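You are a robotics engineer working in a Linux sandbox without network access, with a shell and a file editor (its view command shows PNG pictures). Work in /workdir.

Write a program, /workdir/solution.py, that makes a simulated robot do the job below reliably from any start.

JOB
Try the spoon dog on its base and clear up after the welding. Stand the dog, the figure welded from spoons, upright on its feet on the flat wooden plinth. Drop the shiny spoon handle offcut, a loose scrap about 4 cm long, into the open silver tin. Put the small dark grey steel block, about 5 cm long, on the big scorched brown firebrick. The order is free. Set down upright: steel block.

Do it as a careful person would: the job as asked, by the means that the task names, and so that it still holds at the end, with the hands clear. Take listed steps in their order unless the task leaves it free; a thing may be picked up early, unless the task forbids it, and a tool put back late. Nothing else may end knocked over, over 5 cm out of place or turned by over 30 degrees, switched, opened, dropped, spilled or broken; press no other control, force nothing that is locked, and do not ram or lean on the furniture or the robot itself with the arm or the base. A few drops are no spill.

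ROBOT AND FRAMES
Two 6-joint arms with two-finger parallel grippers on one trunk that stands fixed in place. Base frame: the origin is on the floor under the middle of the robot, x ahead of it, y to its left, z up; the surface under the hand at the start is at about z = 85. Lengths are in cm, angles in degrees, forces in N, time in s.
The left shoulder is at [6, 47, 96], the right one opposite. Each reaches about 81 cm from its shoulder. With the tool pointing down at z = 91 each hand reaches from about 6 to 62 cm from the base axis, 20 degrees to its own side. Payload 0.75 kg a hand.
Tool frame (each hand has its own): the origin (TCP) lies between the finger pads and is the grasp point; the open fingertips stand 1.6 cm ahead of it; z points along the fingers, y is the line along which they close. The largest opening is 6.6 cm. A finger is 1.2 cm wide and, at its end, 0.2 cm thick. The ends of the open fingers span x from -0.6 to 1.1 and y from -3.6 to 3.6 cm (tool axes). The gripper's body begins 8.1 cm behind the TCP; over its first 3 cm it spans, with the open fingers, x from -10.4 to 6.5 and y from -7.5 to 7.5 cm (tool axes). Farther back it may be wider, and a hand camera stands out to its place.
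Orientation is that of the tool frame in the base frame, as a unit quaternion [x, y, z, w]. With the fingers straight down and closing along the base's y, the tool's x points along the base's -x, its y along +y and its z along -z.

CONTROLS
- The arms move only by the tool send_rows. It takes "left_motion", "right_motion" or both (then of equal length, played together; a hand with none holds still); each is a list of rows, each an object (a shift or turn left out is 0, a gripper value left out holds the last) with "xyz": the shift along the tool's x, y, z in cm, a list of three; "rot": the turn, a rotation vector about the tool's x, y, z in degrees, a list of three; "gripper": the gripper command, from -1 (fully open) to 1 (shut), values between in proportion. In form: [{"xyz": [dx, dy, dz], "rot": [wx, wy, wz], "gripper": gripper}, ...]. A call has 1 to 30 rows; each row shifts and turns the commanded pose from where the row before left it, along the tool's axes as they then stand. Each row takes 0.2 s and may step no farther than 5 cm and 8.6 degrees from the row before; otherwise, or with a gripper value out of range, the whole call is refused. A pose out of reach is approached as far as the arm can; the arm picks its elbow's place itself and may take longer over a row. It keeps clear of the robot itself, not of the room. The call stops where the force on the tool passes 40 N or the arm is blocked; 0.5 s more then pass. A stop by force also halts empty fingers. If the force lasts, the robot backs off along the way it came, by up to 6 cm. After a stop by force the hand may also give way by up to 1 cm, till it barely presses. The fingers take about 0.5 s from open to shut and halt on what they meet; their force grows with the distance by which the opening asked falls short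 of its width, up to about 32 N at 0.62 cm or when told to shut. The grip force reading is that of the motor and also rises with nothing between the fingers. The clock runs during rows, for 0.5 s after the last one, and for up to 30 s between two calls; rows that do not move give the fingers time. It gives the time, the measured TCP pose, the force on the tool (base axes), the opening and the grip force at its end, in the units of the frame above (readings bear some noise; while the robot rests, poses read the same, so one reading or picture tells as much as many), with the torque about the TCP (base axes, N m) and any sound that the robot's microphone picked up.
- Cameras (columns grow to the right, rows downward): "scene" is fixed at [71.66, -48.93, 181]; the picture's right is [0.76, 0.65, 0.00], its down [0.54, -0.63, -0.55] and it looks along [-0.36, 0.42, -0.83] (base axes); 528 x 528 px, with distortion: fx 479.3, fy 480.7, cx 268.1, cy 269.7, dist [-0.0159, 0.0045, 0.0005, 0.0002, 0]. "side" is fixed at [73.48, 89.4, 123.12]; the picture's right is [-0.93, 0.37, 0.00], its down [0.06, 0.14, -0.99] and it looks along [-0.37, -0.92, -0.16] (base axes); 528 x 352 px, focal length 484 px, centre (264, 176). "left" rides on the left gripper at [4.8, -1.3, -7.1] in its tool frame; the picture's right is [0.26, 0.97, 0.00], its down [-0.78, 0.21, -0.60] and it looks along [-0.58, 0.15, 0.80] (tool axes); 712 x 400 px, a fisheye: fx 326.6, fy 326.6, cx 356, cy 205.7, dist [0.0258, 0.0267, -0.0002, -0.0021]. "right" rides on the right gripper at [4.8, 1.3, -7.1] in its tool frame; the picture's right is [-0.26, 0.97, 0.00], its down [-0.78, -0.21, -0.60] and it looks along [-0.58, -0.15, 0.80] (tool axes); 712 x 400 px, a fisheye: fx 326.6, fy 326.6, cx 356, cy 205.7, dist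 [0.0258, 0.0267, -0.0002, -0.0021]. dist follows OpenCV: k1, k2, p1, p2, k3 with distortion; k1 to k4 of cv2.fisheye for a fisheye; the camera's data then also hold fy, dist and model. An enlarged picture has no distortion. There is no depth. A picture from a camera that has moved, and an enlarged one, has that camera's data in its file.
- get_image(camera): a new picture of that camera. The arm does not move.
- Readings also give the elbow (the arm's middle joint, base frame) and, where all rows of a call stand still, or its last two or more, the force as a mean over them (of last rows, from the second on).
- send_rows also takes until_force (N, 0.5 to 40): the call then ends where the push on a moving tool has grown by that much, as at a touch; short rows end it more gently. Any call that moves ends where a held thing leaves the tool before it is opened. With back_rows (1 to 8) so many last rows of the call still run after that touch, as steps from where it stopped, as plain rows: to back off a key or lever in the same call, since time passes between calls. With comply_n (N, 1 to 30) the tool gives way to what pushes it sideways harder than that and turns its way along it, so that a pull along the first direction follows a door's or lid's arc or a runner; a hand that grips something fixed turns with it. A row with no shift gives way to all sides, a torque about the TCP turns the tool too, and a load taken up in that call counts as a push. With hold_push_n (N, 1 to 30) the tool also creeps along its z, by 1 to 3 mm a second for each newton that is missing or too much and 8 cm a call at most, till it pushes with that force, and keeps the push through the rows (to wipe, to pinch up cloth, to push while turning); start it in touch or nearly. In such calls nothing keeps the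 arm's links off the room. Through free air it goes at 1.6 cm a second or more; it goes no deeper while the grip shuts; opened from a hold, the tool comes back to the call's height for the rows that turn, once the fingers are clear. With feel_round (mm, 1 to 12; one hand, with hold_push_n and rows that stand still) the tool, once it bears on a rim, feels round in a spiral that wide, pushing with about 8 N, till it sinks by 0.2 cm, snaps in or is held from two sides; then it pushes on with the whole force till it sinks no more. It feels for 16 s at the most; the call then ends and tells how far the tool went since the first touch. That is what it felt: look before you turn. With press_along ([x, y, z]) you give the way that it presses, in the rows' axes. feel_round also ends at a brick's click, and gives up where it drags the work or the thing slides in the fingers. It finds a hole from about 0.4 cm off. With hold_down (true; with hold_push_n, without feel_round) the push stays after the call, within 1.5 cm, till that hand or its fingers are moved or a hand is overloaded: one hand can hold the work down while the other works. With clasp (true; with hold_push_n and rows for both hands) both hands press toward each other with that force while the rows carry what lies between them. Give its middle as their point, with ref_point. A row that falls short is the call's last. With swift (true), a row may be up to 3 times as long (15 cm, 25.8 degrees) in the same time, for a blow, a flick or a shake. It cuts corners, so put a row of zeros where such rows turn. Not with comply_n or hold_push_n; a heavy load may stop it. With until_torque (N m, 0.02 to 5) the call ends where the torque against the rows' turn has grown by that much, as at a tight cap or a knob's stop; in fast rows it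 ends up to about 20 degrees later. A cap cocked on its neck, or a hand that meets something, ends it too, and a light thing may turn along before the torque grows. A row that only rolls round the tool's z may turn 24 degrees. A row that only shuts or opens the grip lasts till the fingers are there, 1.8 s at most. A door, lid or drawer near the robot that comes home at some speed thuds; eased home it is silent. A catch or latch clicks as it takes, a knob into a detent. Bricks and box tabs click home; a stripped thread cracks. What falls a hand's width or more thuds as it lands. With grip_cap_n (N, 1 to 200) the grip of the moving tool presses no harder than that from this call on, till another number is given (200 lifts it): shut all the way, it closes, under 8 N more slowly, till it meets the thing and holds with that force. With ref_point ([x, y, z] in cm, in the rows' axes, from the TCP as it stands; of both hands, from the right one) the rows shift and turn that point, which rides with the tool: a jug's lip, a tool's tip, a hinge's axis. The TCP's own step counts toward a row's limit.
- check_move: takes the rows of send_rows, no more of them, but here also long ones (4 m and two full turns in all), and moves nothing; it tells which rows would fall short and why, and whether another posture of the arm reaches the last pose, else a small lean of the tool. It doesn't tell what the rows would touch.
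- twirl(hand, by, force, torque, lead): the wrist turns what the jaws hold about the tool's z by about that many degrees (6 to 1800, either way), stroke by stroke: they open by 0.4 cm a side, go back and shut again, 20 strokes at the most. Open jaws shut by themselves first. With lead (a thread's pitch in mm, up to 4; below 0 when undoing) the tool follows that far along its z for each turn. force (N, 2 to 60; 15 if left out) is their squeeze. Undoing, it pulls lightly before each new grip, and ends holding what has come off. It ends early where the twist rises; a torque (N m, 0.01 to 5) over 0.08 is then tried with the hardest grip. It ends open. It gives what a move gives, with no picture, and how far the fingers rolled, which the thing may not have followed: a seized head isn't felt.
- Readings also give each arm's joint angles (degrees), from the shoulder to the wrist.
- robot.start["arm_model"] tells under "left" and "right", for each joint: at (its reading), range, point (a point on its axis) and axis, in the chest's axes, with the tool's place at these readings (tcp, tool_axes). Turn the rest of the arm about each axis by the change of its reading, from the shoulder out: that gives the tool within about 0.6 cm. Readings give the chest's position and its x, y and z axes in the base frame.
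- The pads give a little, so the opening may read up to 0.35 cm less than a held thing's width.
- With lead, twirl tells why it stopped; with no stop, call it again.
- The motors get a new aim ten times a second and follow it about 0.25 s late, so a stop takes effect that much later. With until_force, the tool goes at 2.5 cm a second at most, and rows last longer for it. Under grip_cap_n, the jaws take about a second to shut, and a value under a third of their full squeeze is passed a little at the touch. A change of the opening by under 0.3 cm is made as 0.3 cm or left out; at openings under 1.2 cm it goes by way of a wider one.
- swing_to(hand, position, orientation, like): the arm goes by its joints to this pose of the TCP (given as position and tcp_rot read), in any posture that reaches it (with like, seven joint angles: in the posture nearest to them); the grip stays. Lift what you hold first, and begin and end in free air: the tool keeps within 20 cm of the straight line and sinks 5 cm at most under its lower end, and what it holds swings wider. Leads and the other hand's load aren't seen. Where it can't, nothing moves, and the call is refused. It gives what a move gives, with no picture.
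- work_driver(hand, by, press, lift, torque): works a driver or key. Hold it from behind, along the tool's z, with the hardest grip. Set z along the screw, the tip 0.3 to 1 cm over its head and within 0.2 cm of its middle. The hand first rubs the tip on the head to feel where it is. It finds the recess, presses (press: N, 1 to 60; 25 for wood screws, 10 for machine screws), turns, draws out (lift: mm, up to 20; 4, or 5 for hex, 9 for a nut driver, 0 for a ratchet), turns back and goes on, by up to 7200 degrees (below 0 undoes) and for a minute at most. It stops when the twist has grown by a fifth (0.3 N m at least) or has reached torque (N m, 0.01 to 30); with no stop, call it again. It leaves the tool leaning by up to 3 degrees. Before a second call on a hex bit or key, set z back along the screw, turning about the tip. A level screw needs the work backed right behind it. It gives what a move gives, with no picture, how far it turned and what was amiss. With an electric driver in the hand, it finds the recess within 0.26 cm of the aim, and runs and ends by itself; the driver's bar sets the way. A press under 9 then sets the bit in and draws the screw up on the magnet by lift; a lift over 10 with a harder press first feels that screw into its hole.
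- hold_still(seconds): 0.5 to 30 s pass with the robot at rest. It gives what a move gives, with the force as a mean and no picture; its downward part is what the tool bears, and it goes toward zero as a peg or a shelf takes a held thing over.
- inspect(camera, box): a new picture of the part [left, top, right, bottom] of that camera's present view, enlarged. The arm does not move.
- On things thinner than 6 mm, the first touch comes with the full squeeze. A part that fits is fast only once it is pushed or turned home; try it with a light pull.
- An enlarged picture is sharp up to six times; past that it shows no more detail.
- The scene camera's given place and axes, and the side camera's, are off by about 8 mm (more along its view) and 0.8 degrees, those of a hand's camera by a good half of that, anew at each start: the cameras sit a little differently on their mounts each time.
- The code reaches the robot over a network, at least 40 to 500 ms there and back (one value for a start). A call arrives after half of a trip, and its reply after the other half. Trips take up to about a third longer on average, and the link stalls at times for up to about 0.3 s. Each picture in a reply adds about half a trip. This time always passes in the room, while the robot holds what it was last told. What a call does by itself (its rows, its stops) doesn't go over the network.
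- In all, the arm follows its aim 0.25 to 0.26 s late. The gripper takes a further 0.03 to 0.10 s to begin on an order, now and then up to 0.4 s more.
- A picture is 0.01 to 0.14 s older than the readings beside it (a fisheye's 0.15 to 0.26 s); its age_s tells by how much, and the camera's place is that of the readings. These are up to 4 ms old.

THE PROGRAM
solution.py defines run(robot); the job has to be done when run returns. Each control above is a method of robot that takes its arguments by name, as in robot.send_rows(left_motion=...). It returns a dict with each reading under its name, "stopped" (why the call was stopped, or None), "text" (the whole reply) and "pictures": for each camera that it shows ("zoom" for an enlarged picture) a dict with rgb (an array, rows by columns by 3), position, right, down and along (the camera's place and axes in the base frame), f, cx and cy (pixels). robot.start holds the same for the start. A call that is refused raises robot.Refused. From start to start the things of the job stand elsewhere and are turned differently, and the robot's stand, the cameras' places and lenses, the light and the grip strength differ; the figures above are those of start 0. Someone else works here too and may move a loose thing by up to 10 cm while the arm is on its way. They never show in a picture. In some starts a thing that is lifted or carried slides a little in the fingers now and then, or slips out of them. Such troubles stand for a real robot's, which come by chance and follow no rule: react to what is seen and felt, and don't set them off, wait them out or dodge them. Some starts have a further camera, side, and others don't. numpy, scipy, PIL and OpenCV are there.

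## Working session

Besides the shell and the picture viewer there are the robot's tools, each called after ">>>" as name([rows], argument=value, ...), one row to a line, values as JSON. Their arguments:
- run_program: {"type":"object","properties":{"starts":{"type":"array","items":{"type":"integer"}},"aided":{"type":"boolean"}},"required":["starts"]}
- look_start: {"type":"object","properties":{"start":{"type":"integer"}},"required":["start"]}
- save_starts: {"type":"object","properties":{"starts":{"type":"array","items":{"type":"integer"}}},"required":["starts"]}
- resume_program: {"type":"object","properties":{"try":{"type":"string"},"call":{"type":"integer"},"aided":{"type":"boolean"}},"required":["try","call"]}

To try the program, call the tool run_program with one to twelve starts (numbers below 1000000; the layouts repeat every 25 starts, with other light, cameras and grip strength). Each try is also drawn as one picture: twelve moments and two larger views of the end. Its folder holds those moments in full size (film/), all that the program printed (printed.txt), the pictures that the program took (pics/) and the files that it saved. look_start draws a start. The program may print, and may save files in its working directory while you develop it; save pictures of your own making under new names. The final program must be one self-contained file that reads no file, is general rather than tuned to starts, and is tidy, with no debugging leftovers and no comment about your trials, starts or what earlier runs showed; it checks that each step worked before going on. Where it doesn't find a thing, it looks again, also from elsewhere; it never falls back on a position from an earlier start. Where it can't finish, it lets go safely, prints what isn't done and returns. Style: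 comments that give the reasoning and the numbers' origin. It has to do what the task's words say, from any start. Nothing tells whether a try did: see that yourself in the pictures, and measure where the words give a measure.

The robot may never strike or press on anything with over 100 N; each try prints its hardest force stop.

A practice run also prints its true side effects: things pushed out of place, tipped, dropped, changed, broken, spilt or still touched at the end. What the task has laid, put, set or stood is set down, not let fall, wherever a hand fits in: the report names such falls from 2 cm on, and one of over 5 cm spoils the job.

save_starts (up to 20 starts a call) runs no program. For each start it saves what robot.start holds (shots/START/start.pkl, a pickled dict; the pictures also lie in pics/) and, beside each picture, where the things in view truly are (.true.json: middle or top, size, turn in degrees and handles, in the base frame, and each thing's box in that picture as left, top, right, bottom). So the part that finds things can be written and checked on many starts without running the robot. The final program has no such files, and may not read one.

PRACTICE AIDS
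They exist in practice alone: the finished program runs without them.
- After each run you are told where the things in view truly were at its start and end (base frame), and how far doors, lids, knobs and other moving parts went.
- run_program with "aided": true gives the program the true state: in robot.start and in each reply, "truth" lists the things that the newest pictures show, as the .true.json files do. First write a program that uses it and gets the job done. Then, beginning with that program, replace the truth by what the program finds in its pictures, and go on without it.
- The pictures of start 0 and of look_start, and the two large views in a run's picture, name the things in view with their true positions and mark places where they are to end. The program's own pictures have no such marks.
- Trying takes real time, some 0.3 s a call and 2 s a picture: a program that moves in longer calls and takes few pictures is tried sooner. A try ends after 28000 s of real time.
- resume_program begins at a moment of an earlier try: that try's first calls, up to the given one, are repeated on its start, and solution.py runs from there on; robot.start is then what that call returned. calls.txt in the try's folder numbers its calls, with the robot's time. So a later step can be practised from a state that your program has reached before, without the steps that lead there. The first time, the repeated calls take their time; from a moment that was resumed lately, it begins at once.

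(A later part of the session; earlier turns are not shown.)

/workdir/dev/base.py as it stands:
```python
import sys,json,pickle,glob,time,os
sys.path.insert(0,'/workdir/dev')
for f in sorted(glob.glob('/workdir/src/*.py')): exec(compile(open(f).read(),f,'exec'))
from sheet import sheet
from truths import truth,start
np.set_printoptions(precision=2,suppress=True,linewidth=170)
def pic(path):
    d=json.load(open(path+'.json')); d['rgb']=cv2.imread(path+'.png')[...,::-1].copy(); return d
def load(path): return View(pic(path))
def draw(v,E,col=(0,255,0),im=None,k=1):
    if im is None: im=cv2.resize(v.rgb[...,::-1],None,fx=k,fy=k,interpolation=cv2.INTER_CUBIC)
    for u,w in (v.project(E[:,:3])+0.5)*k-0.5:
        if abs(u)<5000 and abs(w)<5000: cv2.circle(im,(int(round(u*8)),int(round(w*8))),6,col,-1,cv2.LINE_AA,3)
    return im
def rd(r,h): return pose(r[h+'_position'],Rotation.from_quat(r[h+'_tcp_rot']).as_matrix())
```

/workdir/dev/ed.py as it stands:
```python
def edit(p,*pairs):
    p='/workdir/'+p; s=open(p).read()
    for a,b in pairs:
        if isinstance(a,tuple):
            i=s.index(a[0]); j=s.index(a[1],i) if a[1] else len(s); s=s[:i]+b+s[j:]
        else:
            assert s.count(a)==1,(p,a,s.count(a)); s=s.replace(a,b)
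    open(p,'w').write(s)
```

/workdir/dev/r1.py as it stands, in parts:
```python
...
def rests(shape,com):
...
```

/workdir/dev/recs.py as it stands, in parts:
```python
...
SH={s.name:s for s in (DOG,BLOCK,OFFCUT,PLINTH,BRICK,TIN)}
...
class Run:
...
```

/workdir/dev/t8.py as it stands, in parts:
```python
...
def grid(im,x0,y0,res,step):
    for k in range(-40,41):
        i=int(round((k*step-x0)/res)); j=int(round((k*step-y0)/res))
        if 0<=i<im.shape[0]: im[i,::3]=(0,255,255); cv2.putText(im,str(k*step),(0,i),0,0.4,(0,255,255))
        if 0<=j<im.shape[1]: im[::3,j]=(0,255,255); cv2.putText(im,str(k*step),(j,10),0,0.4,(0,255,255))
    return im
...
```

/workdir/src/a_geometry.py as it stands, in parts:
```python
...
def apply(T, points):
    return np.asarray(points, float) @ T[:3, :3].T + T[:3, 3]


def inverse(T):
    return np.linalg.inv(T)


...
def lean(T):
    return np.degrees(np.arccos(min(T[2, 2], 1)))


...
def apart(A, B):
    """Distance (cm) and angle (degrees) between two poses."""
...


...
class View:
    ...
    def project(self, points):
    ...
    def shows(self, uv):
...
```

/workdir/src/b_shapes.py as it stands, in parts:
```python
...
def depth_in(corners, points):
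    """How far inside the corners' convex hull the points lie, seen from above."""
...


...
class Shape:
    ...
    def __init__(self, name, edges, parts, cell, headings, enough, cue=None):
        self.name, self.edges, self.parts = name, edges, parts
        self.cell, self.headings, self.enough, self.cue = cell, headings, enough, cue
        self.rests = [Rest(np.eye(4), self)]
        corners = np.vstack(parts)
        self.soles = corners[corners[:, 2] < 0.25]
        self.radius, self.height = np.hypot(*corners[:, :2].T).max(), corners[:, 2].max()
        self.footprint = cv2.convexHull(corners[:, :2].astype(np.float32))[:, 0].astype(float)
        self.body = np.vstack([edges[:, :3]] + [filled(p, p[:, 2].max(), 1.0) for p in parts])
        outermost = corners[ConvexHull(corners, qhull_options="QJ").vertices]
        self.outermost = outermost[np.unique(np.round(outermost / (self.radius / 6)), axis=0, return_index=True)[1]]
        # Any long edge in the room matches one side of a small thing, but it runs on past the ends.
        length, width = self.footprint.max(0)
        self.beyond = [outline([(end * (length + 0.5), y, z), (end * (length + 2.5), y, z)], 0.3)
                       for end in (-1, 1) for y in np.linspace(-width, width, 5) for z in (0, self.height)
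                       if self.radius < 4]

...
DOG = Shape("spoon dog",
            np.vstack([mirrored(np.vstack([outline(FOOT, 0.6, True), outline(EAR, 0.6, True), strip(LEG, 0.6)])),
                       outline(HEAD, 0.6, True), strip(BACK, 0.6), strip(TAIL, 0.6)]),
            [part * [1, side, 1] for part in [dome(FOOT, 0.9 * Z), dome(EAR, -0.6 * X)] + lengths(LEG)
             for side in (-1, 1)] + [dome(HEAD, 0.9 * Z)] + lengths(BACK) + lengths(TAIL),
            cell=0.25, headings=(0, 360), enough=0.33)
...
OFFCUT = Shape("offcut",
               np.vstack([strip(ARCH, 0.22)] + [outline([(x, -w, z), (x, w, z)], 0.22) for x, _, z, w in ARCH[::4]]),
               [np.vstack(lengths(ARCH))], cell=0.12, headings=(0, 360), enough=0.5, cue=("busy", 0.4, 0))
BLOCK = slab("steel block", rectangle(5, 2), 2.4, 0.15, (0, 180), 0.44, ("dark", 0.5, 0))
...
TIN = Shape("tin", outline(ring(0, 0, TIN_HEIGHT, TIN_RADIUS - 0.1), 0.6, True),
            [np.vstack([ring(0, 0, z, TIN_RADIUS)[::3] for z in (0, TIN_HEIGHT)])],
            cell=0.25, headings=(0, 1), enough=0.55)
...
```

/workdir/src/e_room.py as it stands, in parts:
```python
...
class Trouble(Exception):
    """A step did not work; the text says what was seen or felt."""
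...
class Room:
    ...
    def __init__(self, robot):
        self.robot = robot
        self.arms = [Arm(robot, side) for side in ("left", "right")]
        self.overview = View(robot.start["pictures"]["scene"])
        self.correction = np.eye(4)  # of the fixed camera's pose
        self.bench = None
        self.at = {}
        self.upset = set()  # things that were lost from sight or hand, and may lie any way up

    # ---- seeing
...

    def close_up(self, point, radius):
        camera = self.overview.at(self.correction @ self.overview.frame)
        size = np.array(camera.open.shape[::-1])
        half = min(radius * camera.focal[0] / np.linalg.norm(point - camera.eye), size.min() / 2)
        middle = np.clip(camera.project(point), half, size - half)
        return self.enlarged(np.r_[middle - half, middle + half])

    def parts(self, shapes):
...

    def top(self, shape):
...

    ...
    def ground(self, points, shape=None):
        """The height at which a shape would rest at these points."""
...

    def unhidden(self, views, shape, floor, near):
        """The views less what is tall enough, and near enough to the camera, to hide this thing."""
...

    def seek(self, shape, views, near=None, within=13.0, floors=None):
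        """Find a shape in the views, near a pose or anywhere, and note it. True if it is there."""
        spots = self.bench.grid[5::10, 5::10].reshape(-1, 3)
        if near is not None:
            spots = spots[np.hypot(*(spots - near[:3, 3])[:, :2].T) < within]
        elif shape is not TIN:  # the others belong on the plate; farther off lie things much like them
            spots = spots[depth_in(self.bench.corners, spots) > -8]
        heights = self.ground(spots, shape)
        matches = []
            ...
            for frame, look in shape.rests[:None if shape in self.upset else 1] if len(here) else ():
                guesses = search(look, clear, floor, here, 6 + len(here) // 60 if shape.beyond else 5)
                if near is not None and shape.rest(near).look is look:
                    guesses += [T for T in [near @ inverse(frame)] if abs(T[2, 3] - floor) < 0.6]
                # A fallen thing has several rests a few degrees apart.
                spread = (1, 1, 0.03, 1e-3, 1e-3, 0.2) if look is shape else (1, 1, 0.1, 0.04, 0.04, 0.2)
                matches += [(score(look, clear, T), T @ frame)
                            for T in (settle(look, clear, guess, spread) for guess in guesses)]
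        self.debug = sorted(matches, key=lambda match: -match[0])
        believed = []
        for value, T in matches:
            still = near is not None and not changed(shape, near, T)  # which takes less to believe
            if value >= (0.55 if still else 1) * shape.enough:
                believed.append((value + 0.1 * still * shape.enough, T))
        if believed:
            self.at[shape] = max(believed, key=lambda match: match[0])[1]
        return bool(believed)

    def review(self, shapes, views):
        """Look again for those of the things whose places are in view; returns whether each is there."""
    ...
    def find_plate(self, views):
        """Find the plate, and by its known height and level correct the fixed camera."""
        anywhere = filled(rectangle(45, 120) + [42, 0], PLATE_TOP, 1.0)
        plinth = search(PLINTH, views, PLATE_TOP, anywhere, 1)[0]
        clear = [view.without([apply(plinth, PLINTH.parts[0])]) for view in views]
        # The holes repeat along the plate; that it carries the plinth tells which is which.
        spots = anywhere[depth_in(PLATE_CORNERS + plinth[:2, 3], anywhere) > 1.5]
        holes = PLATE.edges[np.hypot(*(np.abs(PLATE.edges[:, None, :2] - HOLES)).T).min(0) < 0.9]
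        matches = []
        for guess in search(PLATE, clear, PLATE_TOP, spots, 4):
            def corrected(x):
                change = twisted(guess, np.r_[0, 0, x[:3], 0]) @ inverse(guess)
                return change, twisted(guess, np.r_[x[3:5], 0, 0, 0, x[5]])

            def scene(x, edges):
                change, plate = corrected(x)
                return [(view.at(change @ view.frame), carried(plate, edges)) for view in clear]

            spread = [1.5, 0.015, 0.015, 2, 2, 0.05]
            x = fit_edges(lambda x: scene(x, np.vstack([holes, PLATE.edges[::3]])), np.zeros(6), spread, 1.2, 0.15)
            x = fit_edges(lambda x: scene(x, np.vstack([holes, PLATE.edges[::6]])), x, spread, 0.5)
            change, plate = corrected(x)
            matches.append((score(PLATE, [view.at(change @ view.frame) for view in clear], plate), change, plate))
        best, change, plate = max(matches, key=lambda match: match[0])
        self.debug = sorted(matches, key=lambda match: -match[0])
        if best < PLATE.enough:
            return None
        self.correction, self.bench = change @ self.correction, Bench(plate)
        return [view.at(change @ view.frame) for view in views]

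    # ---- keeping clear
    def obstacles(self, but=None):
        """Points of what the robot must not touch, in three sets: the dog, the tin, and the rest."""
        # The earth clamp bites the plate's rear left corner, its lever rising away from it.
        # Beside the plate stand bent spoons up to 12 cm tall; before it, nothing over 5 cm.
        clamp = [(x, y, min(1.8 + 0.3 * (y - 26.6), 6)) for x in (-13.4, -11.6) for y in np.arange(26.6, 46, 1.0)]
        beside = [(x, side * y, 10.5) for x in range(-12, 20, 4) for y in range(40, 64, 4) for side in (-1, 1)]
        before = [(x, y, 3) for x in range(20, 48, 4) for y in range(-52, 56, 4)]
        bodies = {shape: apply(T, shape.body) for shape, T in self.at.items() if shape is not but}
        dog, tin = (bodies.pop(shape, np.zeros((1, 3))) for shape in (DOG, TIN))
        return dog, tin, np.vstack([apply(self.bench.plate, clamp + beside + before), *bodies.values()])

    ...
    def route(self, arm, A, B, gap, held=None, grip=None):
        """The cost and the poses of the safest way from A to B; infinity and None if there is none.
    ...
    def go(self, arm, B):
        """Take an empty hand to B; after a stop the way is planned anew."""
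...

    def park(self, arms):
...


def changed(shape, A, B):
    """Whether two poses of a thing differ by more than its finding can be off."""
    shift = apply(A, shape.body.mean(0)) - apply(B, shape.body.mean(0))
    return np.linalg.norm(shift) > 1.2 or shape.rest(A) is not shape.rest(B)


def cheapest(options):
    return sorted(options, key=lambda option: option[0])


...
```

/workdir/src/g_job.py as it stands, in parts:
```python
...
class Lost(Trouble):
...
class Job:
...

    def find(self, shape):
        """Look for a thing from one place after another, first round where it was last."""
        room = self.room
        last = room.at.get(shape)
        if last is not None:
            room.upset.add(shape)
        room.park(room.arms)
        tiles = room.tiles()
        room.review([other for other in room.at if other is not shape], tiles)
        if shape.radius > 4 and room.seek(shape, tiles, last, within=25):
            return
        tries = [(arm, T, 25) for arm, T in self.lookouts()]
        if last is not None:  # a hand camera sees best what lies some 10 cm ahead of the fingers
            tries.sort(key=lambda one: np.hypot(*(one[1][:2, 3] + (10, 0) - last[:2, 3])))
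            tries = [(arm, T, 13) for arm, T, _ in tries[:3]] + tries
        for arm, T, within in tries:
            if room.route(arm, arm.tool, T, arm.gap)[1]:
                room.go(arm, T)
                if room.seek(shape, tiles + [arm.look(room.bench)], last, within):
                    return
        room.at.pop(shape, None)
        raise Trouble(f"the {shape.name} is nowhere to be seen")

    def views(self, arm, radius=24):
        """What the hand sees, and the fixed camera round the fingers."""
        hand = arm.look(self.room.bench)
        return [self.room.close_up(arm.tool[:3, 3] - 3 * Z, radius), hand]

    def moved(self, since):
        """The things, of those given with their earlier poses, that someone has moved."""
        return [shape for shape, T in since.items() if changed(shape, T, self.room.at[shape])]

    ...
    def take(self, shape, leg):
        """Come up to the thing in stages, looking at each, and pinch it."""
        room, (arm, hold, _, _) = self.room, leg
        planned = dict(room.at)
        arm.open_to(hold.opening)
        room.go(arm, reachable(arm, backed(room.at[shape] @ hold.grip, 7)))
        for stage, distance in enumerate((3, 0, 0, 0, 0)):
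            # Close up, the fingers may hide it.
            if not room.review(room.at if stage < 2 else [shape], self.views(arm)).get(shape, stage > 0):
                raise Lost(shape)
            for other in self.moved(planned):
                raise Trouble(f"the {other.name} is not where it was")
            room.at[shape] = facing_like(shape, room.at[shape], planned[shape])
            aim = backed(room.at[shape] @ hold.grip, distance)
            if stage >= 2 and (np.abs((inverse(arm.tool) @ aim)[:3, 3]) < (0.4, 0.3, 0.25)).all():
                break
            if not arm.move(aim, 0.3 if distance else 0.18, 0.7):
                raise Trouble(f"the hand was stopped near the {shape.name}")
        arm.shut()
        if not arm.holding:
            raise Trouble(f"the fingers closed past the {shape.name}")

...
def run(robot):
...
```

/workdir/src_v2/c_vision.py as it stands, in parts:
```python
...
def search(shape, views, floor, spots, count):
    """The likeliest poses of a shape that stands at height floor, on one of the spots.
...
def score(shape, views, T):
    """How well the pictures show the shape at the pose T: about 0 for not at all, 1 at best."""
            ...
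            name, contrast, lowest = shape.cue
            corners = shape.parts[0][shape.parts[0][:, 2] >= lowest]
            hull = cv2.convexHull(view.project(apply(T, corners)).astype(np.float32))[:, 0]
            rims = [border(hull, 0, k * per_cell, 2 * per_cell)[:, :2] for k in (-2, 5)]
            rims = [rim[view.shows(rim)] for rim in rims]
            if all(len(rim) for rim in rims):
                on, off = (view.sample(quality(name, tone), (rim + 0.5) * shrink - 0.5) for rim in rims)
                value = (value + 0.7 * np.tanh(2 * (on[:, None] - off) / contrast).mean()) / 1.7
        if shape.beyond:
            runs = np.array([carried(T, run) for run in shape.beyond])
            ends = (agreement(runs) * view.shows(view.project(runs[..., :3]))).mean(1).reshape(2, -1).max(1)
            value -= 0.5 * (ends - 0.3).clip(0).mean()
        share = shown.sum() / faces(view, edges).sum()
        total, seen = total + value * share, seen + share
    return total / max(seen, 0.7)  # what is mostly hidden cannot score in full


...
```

View /workdir/view/a.png

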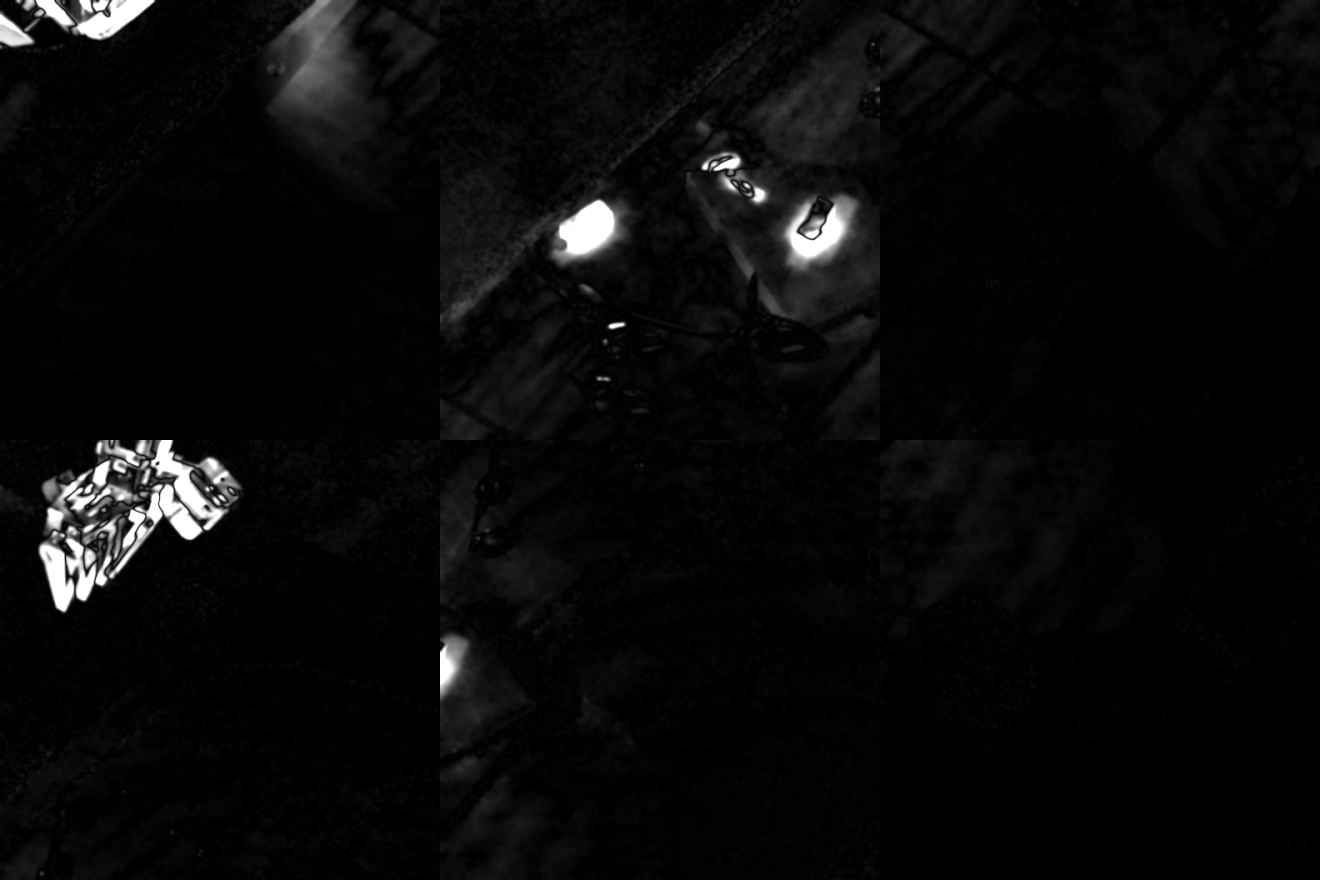

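```bash
cd /workdir && cat dev/recs.py dev/q5.py; for s in 1 7; do echo "== $s"; sed 's/  */ /g' runs/028_start$s/out.txt | grep -E "PLAN|TROUBLE|STOP|SABO|ORDER|SOUND|seek (offcut|spoon dog)" | cut -c1-150 | head -42; done
```

```text
from base import *
SH={s.name:s for s in (DOG,BLOCK,OFFCUT,PLINTH,BRICK,TIN)}
OFFS={DOG:180,BLOCK:90,OFFCUT:180,PLINTH:0,BRICK:90,TIN:0}
class Run:
    def __init__(s,d):
        s.d=d if d.startswith('/') else '/workdir/runs/'+d
        s.rec=pickle.load(open(s.d+'/rec.pkl','rb'))
        calls=[int(l.split()[0]) for l in open(s.d+'/calls.txt') if l.split()[-1] in('get_image','inspect')]
        files=sorted(f[:-4] for f in glob.glob(s.d+'/pics/*.png') if not os.path.basename(f).startswith('000'))
        files.sort(key=lambda f:int(os.path.basename(f).split('_')[0]))
        s.file=dict(zip(calls,files)); s.cache={}
        p=[r for r in s.rec if r[0]=='plate'][-1]; s.plate,s.W=p[1],p[2]
    def views(s,packed):
        out=[]
        for n,kind,frame,bits,shape in packed:
            if n not in s.cache:
                if len(s.cache)>12: s.cache.clear()
                s.cache[n]=load(s.file[n])
            v=s.cache[n].at(frame); v.open=np.unpackbits(bits)[:shape[0]*shape[1]].reshape(shape); v.n=n; v.kind=kind; out.append(v)
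        return out
    def room(s,at):
        r=Room.__new__(Room); r.upset=set(); r.bench=s.__dict__.setdefault('bench',Bench(s.plate)); r.at={SH[k]:T for k,T in at.items()}; return r
    def true(s,shape,t):
        c=apply(s.W,t['centre']); h={DOG:9.2,BLOCK:1.2,OFFCUT:.5,PLINTH:1.25,BRICK:1.45,TIN:5.75}[shape]
        return pose(c-h*Z,turn(Z,t['yaw']+OFFS[shape]+heading(s.W)))
from recs import *
ims=[]
for spec in sys.argv[2:]:
    d,n=spec.split(':'); run=Run(d); shape=eval(sys.argv[1])
    r=[r for r in run.rec if r[0]=='seek' and r[1]==shape.name and r[2][-1][0] in (int(n),int(n)-1,int(n)+1)][0]
    _,name,packed,near,floors,at,t,ok,m=r; room=run.room(at); Tt=run.true(shape,t)
    views=room.unhidden(run.views(packed),shape,Tt[2,3]); T=settle(shape,views,Tt if near is None else near)
    for v in views[-2:]:
        im=v.rgb[...,::-1].copy(); im[v.open==0]=(im[v.open==0]*.6+np.array([0,0,80])).astype(np.uint8)
        c=v.project(T[:3,3]+Z); rad=max(30,int(1.8*shape.radius*v.focal[0]/np.linalg.norm(T[:3,3]-v.eye))); k=360/(2*rad)
        M=np.array([[k,0,180-k*c[0]],[0,k,180-k*c[1]]]); im=cv2.warpAffine(im,M,(360,360),flags=cv2.INTER_CUBIC)
        E=carried(T,shape.edges); E=E[faces(v,E)]
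        for u in v.project(E[:,:3])@M[:,:2].T+M[:,2]: cv2.circle(im,tuple(u.astype(int)),1,(0,255,0),-1)
        cv2.putText(im,f'{spec} {score(shape,[v],T):.2f}',(4,16),0,.5,(0,255,255),1); ims.append(im)
while len(ims)%4: ims.append(ims[0]*0)
cv2.imwrite('../view/a.png',np.vstack([np.hstack(ims[i:i+4]) for i in range(0,len(ims),4)]))
== 1
[7] seek spoon dog True 0.48 2nd 0.24 [47.06 12.86 87. ] 30 | true [46.98 12.97 96.2 ] yaw 29 tilt 0
[12] seek offcut True 0.58 2nd 0.26 [33.33 33.74 87.01] -112 | true [33.46 34.47 87.5 ] yaw 69 tilt 6
[12] ORDER ['spoon dog', 'offcut', 'steel block']
[12] PLAN spoon dog left dir-50 camhead dip4 cost 4.5 last [ 40.64 -11.79 99.38]
[17] seek spoon dog True 0.56 2nd 0.12 [47.1 12.94 87. ] 30 | true [46.98 12.97 96.2 ] yaw 29 tilt 0
[20] seek spoon dog True 0.56 2nd 0.17 [47.1 12.98 86.99] 30 | true [46.98 12.97 96.2 ] yaw 29 tilt 0
[24] seek spoon dog True 0.55 2nd 0.1 [47.08 12.97 86.98] 30 | true [46.98 12.97 96.2 ] yaw 29 tilt 0
[29] SABOTAGE spoon dog 6 12 [ 41.37 2.7 100.5 ] 3.69
[37] STOP ["left hand out of reach, approached as far as the arm can: row 1 (row 1: the arm can't take that pose from this posture; short by 0.0 cm an
[54] seek spoon dog False 0.12 2nd 0.1 [ 34.69 -20.07 89.48] 95 | true [38.71 -2.15 94.2 ] yaw 72 tilt 72
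[54] TROUBLE the spoon dog is not where it should be
[60] seek spoon dog False 0.3 2nd 0.28 [ 22.07 -23.6 90.38] -64 lean 98 | true [24.63 16.54 87.7 ] yaw 75 tilt 116
[62] seek spoon dog False 0.18 2nd 0.17 [ 59.53 -10.65 95.33] 88 lean 101 | true [24.63 16.54 87.7 ] yaw 75 tilt 116
[64] seek spoon dog False 0.19 2nd 0.17 [ 36.04 -11.81 90.72] 5 lean 101 | true [24.63 16.54 87.7 ] yaw 75 tilt 116
[66] seek spoon dog False 0.16 2nd 0.16 [ 36.04 -11.85 90.65] 4 lean 101 | true [24.63 16.54 87.7 ] yaw 75 tilt 116
[68] seek spoon dog False 0.18 2nd 0.18 [ 21.53 -23.46 90.55] -121 lean 99 | true [24.63 16.54 87.7 ] yaw 75 tilt 116
[70] seek spoon dog False 0.23 2nd 0.21 [ 22.03 -23.51 90.42] -64 lean 99 | true [24.63 16.54 87.7 ] yaw 75 tilt 116
[72] seek spoon dog False 0.21 2nd 0.19 [ 21.99 -23.42 90.27] -65 lean 97 | true [24.63 16.54 87.7 ] yaw 75 tilt 116
[74] seek spoon dog False 0.3 2nd 0.29 [ 22.07 -23.6 90.38] -64 lean 98 | true [24.63 16.54 87.7 ] yaw 75 tilt 116
[77] seek spoon dog False 0.2 2nd 0.19 [ 46.08 -13.87 94.95] 174 lean 99 | true [24.63 16.54 87.7 ] yaw 75 tilt 116
[79] seek spoon dog False 0.3 2nd 0.28 [ 22.07 -23.6 90.38] -64 lean 98 | true [24.63 16.54 87.7 ] yaw 75 tilt 116
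[81] seek spoon dog False 0.22 2nd 0.21 [ 36.03 -11.83 90.54] 6 lean 100 | true [24.63 16.54 87.7 ] yaw 75 tilt 116
[83] seek spoon dog False 0.3 2nd 0.28 [ 22.07 -23.6 90.38] -64 lean 98 | true [24.63 16.54 87.7 ] yaw 75 tilt 116
[85] seek spoon dog False 0.3 2nd 0.28 [ 22.07 -23.6 90.38] -64 lean 98 | true [24.63 16.54 87.7 ] yaw 75 tilt 116
[85] TROUBLE the spoon dog is nowhere to be seen
[85] PLAN offcut left az180 roll-9 tilt-15 cost 7.6 last [ 70. 14.92 100.55]
[89] seek offcut True 0.65 2nd 0.33 [33.72 34.55 87.01] 68 | true [33.46 34.47 87.5 ] yaw 69 tilt 6
[92] seek offcut True 0.65 2nd 0.27 [33.7 34.54 87.01] 68 | true [33.46 34.47 87.5 ] yaw 69 tilt 6
[97] seek offcut True 0.63 2nd 0.37 [33.71 34.53 87.01] -112 | true [33.46 34.47 87.5 ] yaw 69 tilt 6
[101] SABOTAGE offcut 11 22 [52.25 29.01 95.36] 0.0
[101] TROUBLE the offcut is not where it should be
[111] seek offcut True 0.66 2nd 0.42 [65.22 30.89 85.3 ] -22 lean 79 | true [65.21 31.25 85.5 ] yaw -16 tilt 78
[111] TROUBLE no hand can take the offcut to the tin
[111] PLAN steel block left az180 roll0 tilt-0 cost 1.9 last [47.03 32.35 92.19]
[116] TROUBLE the steel block is not where it should be
[127] PLAN steel block left az-0 roll0 tilt-0 cost 1.9 last [47.12 33.13 92.19]
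[131] TROUBLE the steel block is not where it should be
[141] PLAN steel block left az-0 roll0 tilt-15 cost 2.4 last [47.17 33.33 92.06]
[148] TROUBLE the steel block is not where it should be
[158] PLAN steel block left az180 roll0 tilt15 cost 2.4 last [46.98 32.58 92.26]
[163] TROUBLE the steel block is not where it should be
[174] PLAN steel block left az180 roll0 tilt-15 cost 2.5 last [47.03 32.15 92.06]
== 7
[8] seek spoon dog True 0.56 2nd 0.21 [48.29 7.22 87. ] 29 | true [48.26 7.25 96.2 ] yaw 28 tilt 0
[13] seek offcut True 0.62 2nd 0.32 [34.99 28.23 87. ] -109 | true [35.14 29. 87.5 ] yaw 68 tilt 6
[13] ORDER ['spoon dog', 'offcut', 'steel block']
[13] PLAN spoon dog left dir-60 camhead dip3 cost 2.9 last [45.26 -9.9 99.37]
[18] seek spoon dog True 0.58 2nd 0.14 [48.27 7.19 87.01] 29 | true [48.26 7.25 96.2 ] yaw 28 tilt 0
[21] seek spoon dog True 0.57 2nd 0.14 [48.32 7.21 87.02] 29 | true [48.26 7.25 96.2 ] yaw 28 tilt 0
[24] seek spoon dog True 0.58 2nd 0.1 [48.3 7.2 87.03] 29 | true [48.26 7.25 96.2 ] yaw 28 tilt 0
[29] SABOTAGE spoon dog 5 10 [ 44.35 2.28 101.2 ] 2.64
[32] STOP [] stopped in row 10 (left hand): the held thing left the tool; the commanded pose is now the measured one
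[34] TROUBLE the spoon dog is not where it should be
[43] seek offcut True 0.79 2nd 0.39 [35.25 29.04 87. ] 66 | true [35.14 29. 87.5 ] yaw 68 tilt 6
[43] seek spoon dog True 0.42 2nd 0.36 [53.4 -9.92 91.19] 124 lean 104 | true [61.31 -4.5 90.5 ] yaw 124 tilt 117
[43] TROUBLE no hand can take the spoon dog to the plinth
[43] PLAN offcut left az-0 roll-9 tilt-0 cost 6.1 last [ 68.82 15.65 100.56]
[47] seek offcut True 0.69 2nd 0.42 [35.3 28.97 87.02] 68 | true [35.14 29. 87.5 ] yaw 68 tilt 6
[50] seek offcut True 0.7 2nd 0.43 [35.31 28.98 87.03] 67 | true [35.14 29. 87.5 ] yaw 68 tilt 6
[53] seek offcut True 0.65 2nd 0.33 [35.33 28.99 87. ] 68 | true [35.14 29. 87.5 ] yaw 68 tilt 6
[57] SABOTAGE offcut 3 20 [35.2 29.21 92.28] 0.0
[57] TROUBLE the offcut is not where it should be
[66] seek spoon dog True 0.48 2nd 0.27 [53.67 -9.72 92.04] 123 lean 111 | true [61.31 -4.5 90.5 ] yaw 124 tilt 117
[68] seek offcut True 0.67 2nd 0.44 [35.38 28.95 87. ] 66 | true [35.24 29. 87.5 ] yaw 68 tilt 6
[68] PLAN offcut left az180 roll9 tilt15 cost 6.4 last [ 68.44 14.88 100.56]
[72] seek offcut True 0.71 2nd 0.33 [35.34 28.95 86.99] 66 | true [35.24 29. 87.5 ] yaw 68 tilt 6
[75] seek offcut True 0.66 2nd 0.51 [35.35 28.98 86.99] 67 | true [35.24 29. 87.5 ] yaw 68 tilt 6
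[78] seek offcut True 0.55 2nd 0.54 [31.96 33.27 87.9 ] -98 lean 167 | true [35.24 29. 87.5 ] yaw 68 tilt 6
[78] TROUBLE the offcut is not where it was
[80] TROUBLE no hand can take the offcut to the tin
[80] PLAN steel block left az180 roll0 tilt-0 cost 1.8 last [48.92 26.59 92.2 ]
[84] TROUBLE the steel block is not where it was
[86] PLAN steel block left az-0 roll0 tilt-0 cost 1.9 last [48.36 27.2 92.2 ]
[90] seek offcut True 0.62 2nd 0.35 [31.19 32.99 87.39] 111 lean 79 | true [35.24 29. 87.5 ] yaw 68 tilt 6
[90] TROUBLE the firebrick is not where it was
[92] PLAN steel block left az180 roll0 tilt-15 cost 2.3 last [40.03 30.4 92.06]
[107] SABOTAGE steel block 2 13 [31.18 6.18 91.57] 0.0
[107] TROUBLE the steel block is not where it should be
[116] seek offcut True 0.74 2nd 0.42 [35.36 28.95 87. ] 62 | true [35.24 29. 87.5 ] yaw 68 tilt 6
[118] PLAN steel block left az180 roll0 tilt15 cost 2.4 last [48.72 26.77 92.27]
[151] ORDER ['offcut', 'spoon dog']
[151] PLAN offcut left az-0 roll-9 tilt-15 cost 6.6 last [ 68.82 15.65 100.55]
[155] seek offcut True 0.68 2nd 0.43 [35.39 28.94 87. ] 66 | true [35.24 29. 87.5 ] yaw 68 tilt 6
[158] seek offcut True 0.69 2nd 0.42 [35.42 28.98 86.99] 68 | true [35.24 29. 87.5 ] yaw 68 tilt 6
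[161] seek offcut True 0.65 2nd 0.5 [35.39 28.97 87. ] 67 | true [35.24 29. 87.5 ] yaw 68 tilt 6
```

```bash
cd /workdir && python3 - <<'E'
import sys; sys.path.insert(0,'dev')
from ed import edit
edit('src/e_room.py',
 ("""        self.upset = set()  # things that were lost from sight or hand, and may lie any way up
""","""        self.first = []  # the fixed camera's tiles before anything was touched
        self.upset = None  # a thing that was lost from sight or hand, and may lie any way up
"""),
 ("""    def close_up(self, point, radius):
""","""    def unchanged(self, tiles):
        \"\"\"The tiles less all that looks otherwise than at first. Grain stays under 4 %; a thing makes 30 %.\"\"\"
        calm = []
        for now, then in zip(tiles, self.first):
            change = cv2.GaussianBlur(now.tone - then.tone, (0, 0), 1.5)
            stirred = np.linalg.norm(change - np.median(change, (0, 1)), axis=-1) > 0.13
            calm.append(copy.copy(now))
            calm[-1].open = now.open & then.open & (1 - cv2.dilate(stirred.astype(np.uint8), np.ones((21, 21))))
        return calm

    def close_up(self, point, radius):
"""),
 (("    def seek(self, shape, views","        self.debug = sorted(matches"),
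'''    def seek(self, shape, views, near=None, within=13.0, floors=None, calm=()):
        """Find a shape in the views, near a pose or anywhere, and note it. True if it is there.

        A small thing cannot have come to lie where the calm views show the bench.
        """
        spots = self.bench.grid[5::10, 5::10].reshape(-1, 3)
        if near is not None:
            spots = spots[np.hypot(*(spots - near[:3, 3])[:, :2].T) < within]
        elif shape is not TIN:  # the others belong on the plate; farther off lie things much like them
            spots = spots[depth_in(self.bench.corners, spots) > -8]
        spots = np.c_[spots[:, :2], self.ground(spots, shape)]
        last = shape.rests[0] if near is None else shape.rest(near)
        matches = []
        for floor in floors or np.unique(spots[:, 2]):
            here = spots[np.abs(spots[:, 2] - floor) < 0.3]
            for other in self.at:  # two things cannot stand in one place
                if other not in (shape, DOG) and self.top(other) > floor + 0.5 > self.floor(other):
                    here = here[depth_in(self.parts([other])[0], here) < -0.25 * shape.radius]
            for view in self.unhidden(calm, shape, floor, None) if shape.small else ():
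                here = here[~view.shows(view.project(here + shape.height / 2 * Z))] if len(here) else here
            clear = self.unhidden(views, shape, floor, near)
            for rest in shape.rests if shape is self.upset else [last]:
                frame, look = rest
                count = 6 + len(here) // 60 if shape.small else 5
                guesses = search(look, clear, floor, here, count) if len(here) else []
                if near is not None and rest is last:
                    guesses += [T for T in [near @ inverse(frame)] if abs(T[2, 3] - floor) < 0.6]
                # A fallen thing has several rests a few degrees apart.
                spread = (1, 1, 0.03, 1e-3, 1e-3, 0.2) if look is shape else (1, 1, 0.1, 0.04, 0.04, 0.2)
                matches += [(score(look, clear, T), T @ frame)
                            for T in (settle(look, clear, guess, spread) for guess in guesses)]
'''),
 ("""            still = near is not None and not changed(shape, near, T)  # which takes less to believe
""","""            still = near is not None and not displaced(shape, near, T)  # which takes less to believe
"""),
 ("value + 0.1 * still * shape.enough","value + 0.2 * still * shape.enough"),
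 ("""        return [view.at(change @ view.frame) for view in views]
""","""        self.first = [view.at(change @ view.frame) for view in views]
        return list(self.first)
"""),
 (("def changed(shape, A, B):","def cheapest(options)"),
'''def displaced(shape, A, B):
    """Whether two places of a thing differ by more than its finding can be off."""
    return np.linalg.norm(apply(A, shape.middle) - apply(B, shape.middle)) > 1.2


'''),
 ("""        before = [(x, y, 3) for x in range(20, 48, 4) for y in range(-52, 56, 4)]
""","""        before = apply(self.bench.plate, [(x, y, 3) for x in range(20, 48, 4) for y in range(-52, 56, 4)])
        for shape in {BLOCK, OFFCUT} & set(self.at):  # where one of these has fallen, it lies in the open
            before = before[np.linalg.norm(before - self.at[shape][:3, 3], axis=1) > 12]
"""),
 ("np.vstack([apply(self.bench.plate, clamp + beside + before), *bodies.values()])","np.vstack([apply(self.bench.plate, clamp + beside), before, *bodies.values()])"),
)
edit('src/b_shapes.py',
 ("""        outermost = corners[ConvexHull""","""        self.middle, self.small = self.body.mean(0), self.radius < 4
        outermost = corners[ConvexHull"""),
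 ("""                       if self.radius < 4]""","""                       if self.small]"""))
edit('src/c_vision.py',("        if shape.beyond:","        if shape.small:"))
edit('src/g_job.py',
 (("    def find(self, shape):","    def views(self, arm"),
'''    def find(self, shape):
        """Look for a thing from one place after another, first round where it was last."""
        room = self.room
        last = room.at.get(shape)
        room.park(room.arms)
        tiles = room.tiles()
        room.upset = None
        room.review([other for other in room.at if other is not shape], tiles)
        room.upset, calm = (None, ()) if last is None else (shape, room.unchanged(tiles))
        # The fixed camera alone is sure only of big things; for a small one it tells where to look.
        if room.seek(shape, tiles, last, 30, calm=calm) and not shape.small:
            return
        lookouts = self.lookouts()
        if shape in room.at:  # a hand camera sees best what lies some 10 cm ahead of the fingers
            lookouts.sort(key=lambda one: np.hypot(*(one[1][:2, 3] + (10, 0) - room.at[shape][:2, 3])))
        for arm, T in lookouts:
            if room.route(arm, arm.tool, T, arm.gap)[1]:
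                room.go(arm, T)
                if room.seek(shape, tiles + [arm.look(room.bench)], last, 30, calm=calm):
                    return
        room.at.pop(shape, None)
        raise Trouble(f"the {shape.name} is nowhere to be seen")

'''),
 ("""if changed(shape, T, self.room.at[shape])]""","""if displaced(shape, T, self.room.at[shape])
                or shape.rest(T) is not shape.rest(self.room.at[shape])]"""),
 ("""                raise Lost(shape)
            for other in self.moved(planned):""","""                raise Lost(shape)
            room.upset = None
            for other in self.moved(planned):"""),
)
E
sed -i 's/r.upset=set()/r.upset=None/' dev/recs.py; grep -n "upset" dev/*.py | head
cat > dev/q6.py <<'E'
# replay the searches of find() offline: q6.py run:call ...
from recs import *
for spec in sys.argv[1:]:
    d,n=spec.split(':'); run=Run(d)
    seeks=[r for r in run.rec if r[0]=='seek']
    first=run.views(seeks[0][2][:6]); run.cache={}
    k=[i for i,r in enumerate(seeks) if r[2][-1][0]==int(n) and r[4] is None][0]
    _,name,packed,near,floors,at,t,ok,m=seeks[k]; shape=SH[name]; room=run.room(at); room.first=first; room.upset=shape
    views=run.views(packed); tiles=[v for v in views if v.kind=='zoom']; calm=room.unchanged(tiles)
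    print(spec,name,'true',apply(run.W,t['centre']),t['yaw'],t['tilt'])
    for vs in (tiles,views):
        t0=time.time(); ok=room.seek(shape,vs,near,30,calm=calm)
        ms=[]
        for s,T in room.debug:
            if not any(not displaced(shape,T,U) and shape.rest(T) is shape.rest(U) for _,U in ms): ms.append((s,T))
        print('  ',ok,round(time.time()-t0,1),[(round(float(s),2),*apply(T,shape.middle).round(1).tolist(),round(lean(T))) for s,T in ms[:4]])
E
cd dev && python3 q6.py 028_start0:92 028_start0:39 028_start1:111 028_start8:122 028_start8:40 028_start7:68
```

```text
dev/p1.py:8:        s.upset=set(); s.arms=[A('left'),A('right')]; d=np.array(tr['spoon dog']['centre'][:2])
dev/recs.py:22:        r=Room.__new__(Room); r.upset=None; r.bench=s.__dict__.setdefault('bench',Bench(s.plate)); r.at={SH[k]:T for k,T in at.items()}; return r
028_start0:92 offcut true [34.37  5.19 90.5 ] 7.0 167
   True 6.8 [(0.6, 45.9, 16.5, 85.5, 79), (0.55, 35.2, 5.4, 90.2, 167), (0.51, 35.2, 5.2, 90.4, 78), (0.48, 34.6, 4.8, 90.5, 0)]
   True 8.9 [(0.7, 37.9, -13.6, 87.6, 0), (0.61, 38.4, -13.3, 87.5, 77), (0.57, 40.3, -19.5, 87.6, 0), (0.55, 36.6, -14.5, 87.6, 0)]
028_start0:39 steel block true [28.49 -4.82 88.2 ] -9.0 0
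   True 2.6 [(0.69, 28.6, -4.8, 88.3, 0), (0.58, 28.3, -4.7, 88.0, 92), (0.39, 52.9, 9.8, 86.3, 0), (0.31, 30.1, -6.0, 88.3, 0)]
   True 2.8 [(0.72, 28.6, -4.8, 88.3, 0), (0.53, 28.6, -4.8, 88.1, 89), (0.38, 30.4, 6.0, 88.3, 0), (0.35, 28.9, -3.1, 88.3, 0)]
028_start1:111 offcut true [65.21 31.25 85.5 ] 163.0 78
   True 6.8 [(0.68, 65.1, 31.3, 85.6, 0), (0.64, 50.9, 46.0, 85.5, 78), (0.58, 33.4, 9.7, 87.6, 0), (0.56, 26.7, 16.7, 87.6, 0)]
   True 10.0 [(0.66, 65.4, 31.5, 85.4, 79), (0.61, 65.3, 31.2, 85.6, 0), (0.58, 33.4, 9.7, 87.6, 0), (0.56, 26.7, 16.7, 87.6, 0)]
028_start8:122 offcut true [29.49 18.13 87.5 ] -115.0 6
   True 7.4 [(0.58, 25.7, 42.9, 85.3, 167), (0.55, 29.7, 18.0, 87.6, 0), (0.55, 36.3, 37.9, 85.6, 0), (0.52, 36.0, 36.2, 85.6, 0)]
   True 10.3 [(0.67, 33.2, 46.6, 85.5, 78), (0.62, 29.7, 18.0, 87.6, 0), (0.61, 32.9, 46.7, 85.3, 167), (0.59, 32.6, 46.6, 85.6, 0)]
028_start8:40 steel block true [33.29  8.69 88.2 ] 105.0 0
   True 3.3 [(0.62, 33.4, 8.7, 88.3, 0), (0.52, 33.2, 8.8, 88.0, 84), (0.43, 34.6, 9.0, 88.3, 0), (0.18, 35.4, 9.8, 91.2, 0)]
   True 3.3 [(0.58, 33.4, 8.7, 88.3, 0), (0.36, 33.4, 8.7, 88.1, 91), (0.29, 32.2, 8.4, 88.3, 0), (0.29, 30.7, 17.1, 88.3, 0)]
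028_start7:68 offcut true [35.24 29.   87.5 ] -112.0 6
   True 7.3 [(0.75, 35.3, 28.9, 87.6, 0), (0.6, 35.2, 29.1, 87.5, 79), (0.59, 34.5, 51.3, 85.5, 79), (0.54, 31.6, 50.8, 85.6, 0)]
   True 11.0 [(0.74, 39.2, 56.0, 85.5, 78), (0.67, 35.4, 28.9, 87.6, 0), (0.6, 38.2, 57.6, 85.6, 0), (0.59, 38.8, 57.6, 85.5, 78)]
```

```bash
cd /workdir && python3 - <<'E'
import sys; sys.path.insert(0,'dev')
from ed import edit
edit('src/e_room.py',
 (("    def unchanged(self, tiles):","    def close_up("),
'''    def changes(self, tiles):
        """The parts of the tiles that look otherwise than at first. Grain makes under 4 %, a thing 30 %."""
        views = [copy.copy(tile) for tile in tiles]
        for view, first in zip(views, self.first):
            change = cv2.GaussianBlur(view.tone - first.tone, (0, 0), 1.5)
            changed = np.linalg.norm(change - np.median(change, (0, 1)), axis=-1) > 0.15
            view.open = view.open & cv2.dilate(changed * view.open * first.open, np.ones((21, 21)))
        return views

'''),
 ("floors=None, calm=()):","floors=None, among=()):"),
 ("A small thing cannot have come to lie where the calm views show the bench.","With among, only places that one of these views shows come into question."),
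 ("""            for view in self.unhidden(calm, shape, floor, None) if shape.small else ():
                here = here[~view.shows(view.project(here + shape.height / 2 * Z))] if len(here) else here
""","""            if among and len(here):
                here = here[np.any([view.shows(view.project(here + shape.height / 2 * Z))
                                    for view in self.unhidden(among, shape, floor, None)], 0)]
"""))
edit('src/g_job.py',
 (("    def find(self, shape):","    def views(self, arm"),
'''    def find(self, shape):
        """Look for a thing from one place after another.

        Much on the bench looks like a small thing from afar. So one is sought first where
        the fixed camera's picture has changed, then round where it was, then all over.
        """
        room = self.room
        last = room.at.get(shape)
        room.park(room.arms)
        tiles = room.tiles()
        room.review([other for other in room.at if other is not shape], tiles)
        changes = room.changes(tiles) if shape.small and last is not None else ()
        room.upset = None if last is None else shape
        if room.seek(shape, tiles, last, 30, among=changes) and not shape.small:
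            return
        lookouts = self.lookouts()
        if shape in room.at:  # a hand camera sees best what lies some 10 cm ahead of the fingers
            lookouts.sort(key=lambda one: np.hypot(*(one[1][:2, 3] + (10, 0) - room.at[shape][:2, 3])))
        for k, (arm, T) in enumerate(lookouts[:3] + lookouts):
            if k == 3 and shape.small:
                last, changes, room.upset = None, (), None
            if room.route(arm, arm.tool, T, arm.gap)[1]:
                room.go(arm, T)
                views = tiles + [arm.look(room.bench)]
                if room.seek(shape, views, last, 30, among=changes) or changes and room.seek(shape, views, last, 10):
                    return
        room.at.pop(shape, None)
        raise Trouble(f"the {shape.name} is nowhere to be seen")

'''))
E
sed -i 's/room.unchanged(tiles)/room.changes(tiles)/; s/calm=calm/among=calm/' dev/q6.py; sed -i 's/s.upset=set()/s.upset=None/' dev/p1.py
cd dev && python3 q6.py 028_start0:92 028_start0:39 028_start1:111 028_start8:122 028_start8:40 028_start7:68; cat p1.py p4.py
```

```text
028_start0:92 offcut true [34.37  5.19 90.5 ] 7.0 167
   True 4.3 [(0.51, 35.2, 5.2, 90.4, 78), (0.5, 35.3, 4.9, 90.5, 0), (0.47, 21.4, -9.0, 85.5, 78), (0.47, 22.5, -9.9, 87.5, 78)]
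   True 5.6 [(0.48, 34.6, 5.2, 90.3, 166), (0.48, 35.2, 5.2, 90.4, 0), (0.4, 34.0, -15.2, 87.6, 79), (0.37, 35.5, 4.9, 90.4, 79)]
028_start0:39 steel block true [28.49 -4.82 88.2 ] -9.0 0
   True 0.9 [(0.69, 28.6, -4.8, 88.3, 0), (0.58, 28.3, -4.7, 88.0, 92), (0.3, 28.9, -3.0, 88.3, 0), (0.3, 29.5, -4.8, 88.0, 89)]
   True 1.1 [(0.72, 28.6, -4.8, 88.3, 0), (0.53, 28.6, -4.8, 88.1, 89), (0.35, 28.9, -3.1, 88.3, 0), (0.28, 28.7, -3.1, 88.1, 96)]
028_start1:111 offcut true [65.21 31.25 85.5 ] 163.0 78
   True 5.2 [(0.58, 33.4, 9.7, 87.6, 0), (0.55, 26.7, 16.8, 87.6, 0), (0.53, 33.3, 10.1, 87.3, 167), (0.5, 33.0, 8.3, 87.5, 79)]
   True 8.1 [(0.66, 65.4, 31.5, 85.4, 79), (0.61, 65.3, 31.2, 85.6, 0), (0.58, 33.4, 9.7, 87.6, 0), (0.55, 26.7, 16.8, 87.6, 0)]
028_start8:122 offcut true [29.49 18.13 87.5 ] -115.0 6
   True 6.3 [(0.55, 29.7, 18.0, 87.6, 0), (0.5, 36.8, 9.9, 90.4, 80), (0.41, 30.2, 17.7, 87.5, 78), (0.41, 29.3, 18.3, 87.3, 167)]
   True 9.0 [(0.62, 29.7, 18.0, 87.6, 0), (0.5, 36.8, 9.9, 90.4, 80), (0.45, 29.9, 17.9, 87.2, 166), (0.43, 22.7, 0.8, 87.5, 78)]
028_start8:40 steel block true [33.29  8.69 88.2 ] 105.0 0
   True 2.6 [(0.62, 33.4, 8.7, 88.3, 0), (0.52, 33.2, 8.8, 88.0, 84), (0.43, 34.6, 9.0, 88.3, 0), (0.18, 35.4, 9.8, 91.2, 0)]
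   True 2.9 [(0.58, 33.4, 8.7, 88.3, 0), (0.36, 33.4, 8.6, 88.1, 92), (0.29, 32.2, 8.4, 88.3, 0), (0.2, 32.0, 9.8, 88.0, 90)]
028_start7:68 offcut true [35.24 29.   87.5 ] -112.0 6
   True 7.1 [(0.75, 35.3, 28.9, 87.6, 0), (0.6, 35.2, 29.1, 87.5, 79), (0.47, 37.5, 27.6, 90.5, 0), (0.45, 35.2, 29.9, 87.3, 167)]
   True 7.2 [(0.68, 35.4, 28.9, 87.6, 0), (0.54, 35.9, 28.8, 87.4, 79), (0.47, 35.5, 28.9, 87.3, 166), (0.39, 34.9, 27.5, 87.3, 166)]
from base import *
class A(Arm):
    def __init__(s,side):
        s.side,s.sign=side,1 if side=='left' else -1; s.shoulder=s.foot=np.array([6.,47*s.sign,96]); s.measured=[]; s.gap=6.6; s.home=s.read=pose((24,47*s.sign,114),DOWN)
class R(Room):
    def __init__(s,n):
        tr=truth(n); tr=tr if isinstance(tr,dict) else {t['name']:t for t in tr}
        s.upset=None; s.arms=[A('left'),A('right')]; d=np.array(tr['spoon dog']['centre'][:2])
        s.bench=Bench(pose(np.r_[d-(4.85,3.05),87]))
        P=lambda n,z,dy:pose(np.r_[tr[n]['centre'][:2],z],turn(Z,tr[n]['yaw']+dy))
        s.at={DOG:P('spoon dog',87,180),PLINTH:P('wooden plinth',87,0),TIN:P('quench tin',85,0),BLOCK:P('steel block',87,90),
              BRICK:pose(np.r_[d+(-1.7,19.05),87]),OFFCUT:pose(np.r_[d+(-13.15,21.75),87],turn(Z,68))}
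def describe(h):
    R=h.grip[:3,:3]
    if abs(R[2,1])>.8: return f'dir{np.degrees(np.arctan2(R[1,2],R[0,2])):4.0f} cam{"head" if R[0,0]>0 else "tail"}'
    return f'az{np.degrees(np.arctan2(-R[0,1],R[1,1])):4.0f} roll{np.degrees(np.arcsin(R[2,1])):4.0f} tilt{np.degrees(np.arctan2(-R[2,0],-R[2,2])):4.0f}'
if __name__=='__main__':
  for n in map(int,sys.argv[1:]):
    room=R(n)
    for shape in [eval(x) for x in os.environ.get("S","OFFCUT,BLOCK,DOG").split(",")]:
        for k in range(3):
            t0=time.time(); pl=Planner(room,shape)
            try: leg=pl.leg()
            except Trouble as e: print(n,e,round(time.time()-t0,1)); break
            O=leg.target@inverse(leg.hold.grip)
            rel=inverse(room.at[BASES[shape]])@O
            print(f'{n:2} {shape.name[-6:]:6} {leg.arm.side:5}',describe(leg.hold),f'cost {pl.debug:.1f}','->' if leg.last else 'RELAY',(rel if leg.last else O)[:3,3].round(1),round(heading(rel if leg.last else O)),leg.arm.posture(leg.target)[3:].round(),f'{time.time()-t0:.1f}s')
            room.at[shape]=O
            if leg.last: break
        if shape is OFFCUT: room.at.pop(OFFCUT)
from p1 import *
def disturb(room,shape,rng):
    for _ in range(200):
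        a=rng.uniform(0,7); T=shifted(room.at[shape],rng.uniform(4,10)*np.array([np.cos(a),np.sin(a),0]))@pose(axes=turn(Z,rng.normal(0,5)))
        if shape is TIN:
            if depth_in(room.bench.corners,T[None,:3,3])[0]>-5.5 or T[0,3]>80: continue
        elif shape in(PLINTH,BRICK):
            if depth_in(room.bench.corners,T[None,:3,3])[0]<3: continue
        elif not stands_on(room.bench.corners,shape,T,0): continue
        b=apply(T,shape.body); ob=np.vstack([apply(U,s.body) for s,U in room.at.items() if s is not shape])
        if cKDTree(ob).query(b)[0].min()<1.2: continue
        if any(depth_in(room.parts([s])[0],b[b[:,2]<90]).max()>-.5 for s in(PLINTH,BRICK) if s is not shape): continue
        d=(T-room.at[shape])[:2,3]; room.at[shape]=T; return d
if __name__=='__main__':
 for seed in range(int(sys.argv[1]),int(sys.argv[2])):
  rng=np.random.default_rng(seed); n=seed%25; room=R(n); who=[eval(x) for x in os.environ.get('W','DOG,PLINTH,BRICK').split(',')]; who=who[rng.integers(len(who))]
  d=disturb(room,who,rng); out=[]
  for shape in [eval(x) for x in os.environ.get("S","BLOCK,DOG").split(",")]:
    for k in range(3):
        t0=time.time(); pl=Planner(room,shape)
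        try: leg=pl.leg()
        except Trouble as e: out.append(f'FAIL {shape.name} {time.time()-t0:.0f}s'); break
        room.at[shape]=leg.target@inverse(leg.hold.grip)
        if pl.debug>3 or not leg.last or k: out.append(f'{shape.name[-5:]} {leg.arm.side[0]} {describe(leg.hold)} c{pl.debug:.1f} {"" if leg.last else "RELAY"} {time.time()-t0:.0f}s')
        if leg.last: break
    if shape is OFFCUT: room.at.pop(OFFCUT)
  if out: print(seed,who.name,d,' | '.join(out),flush=True)
```

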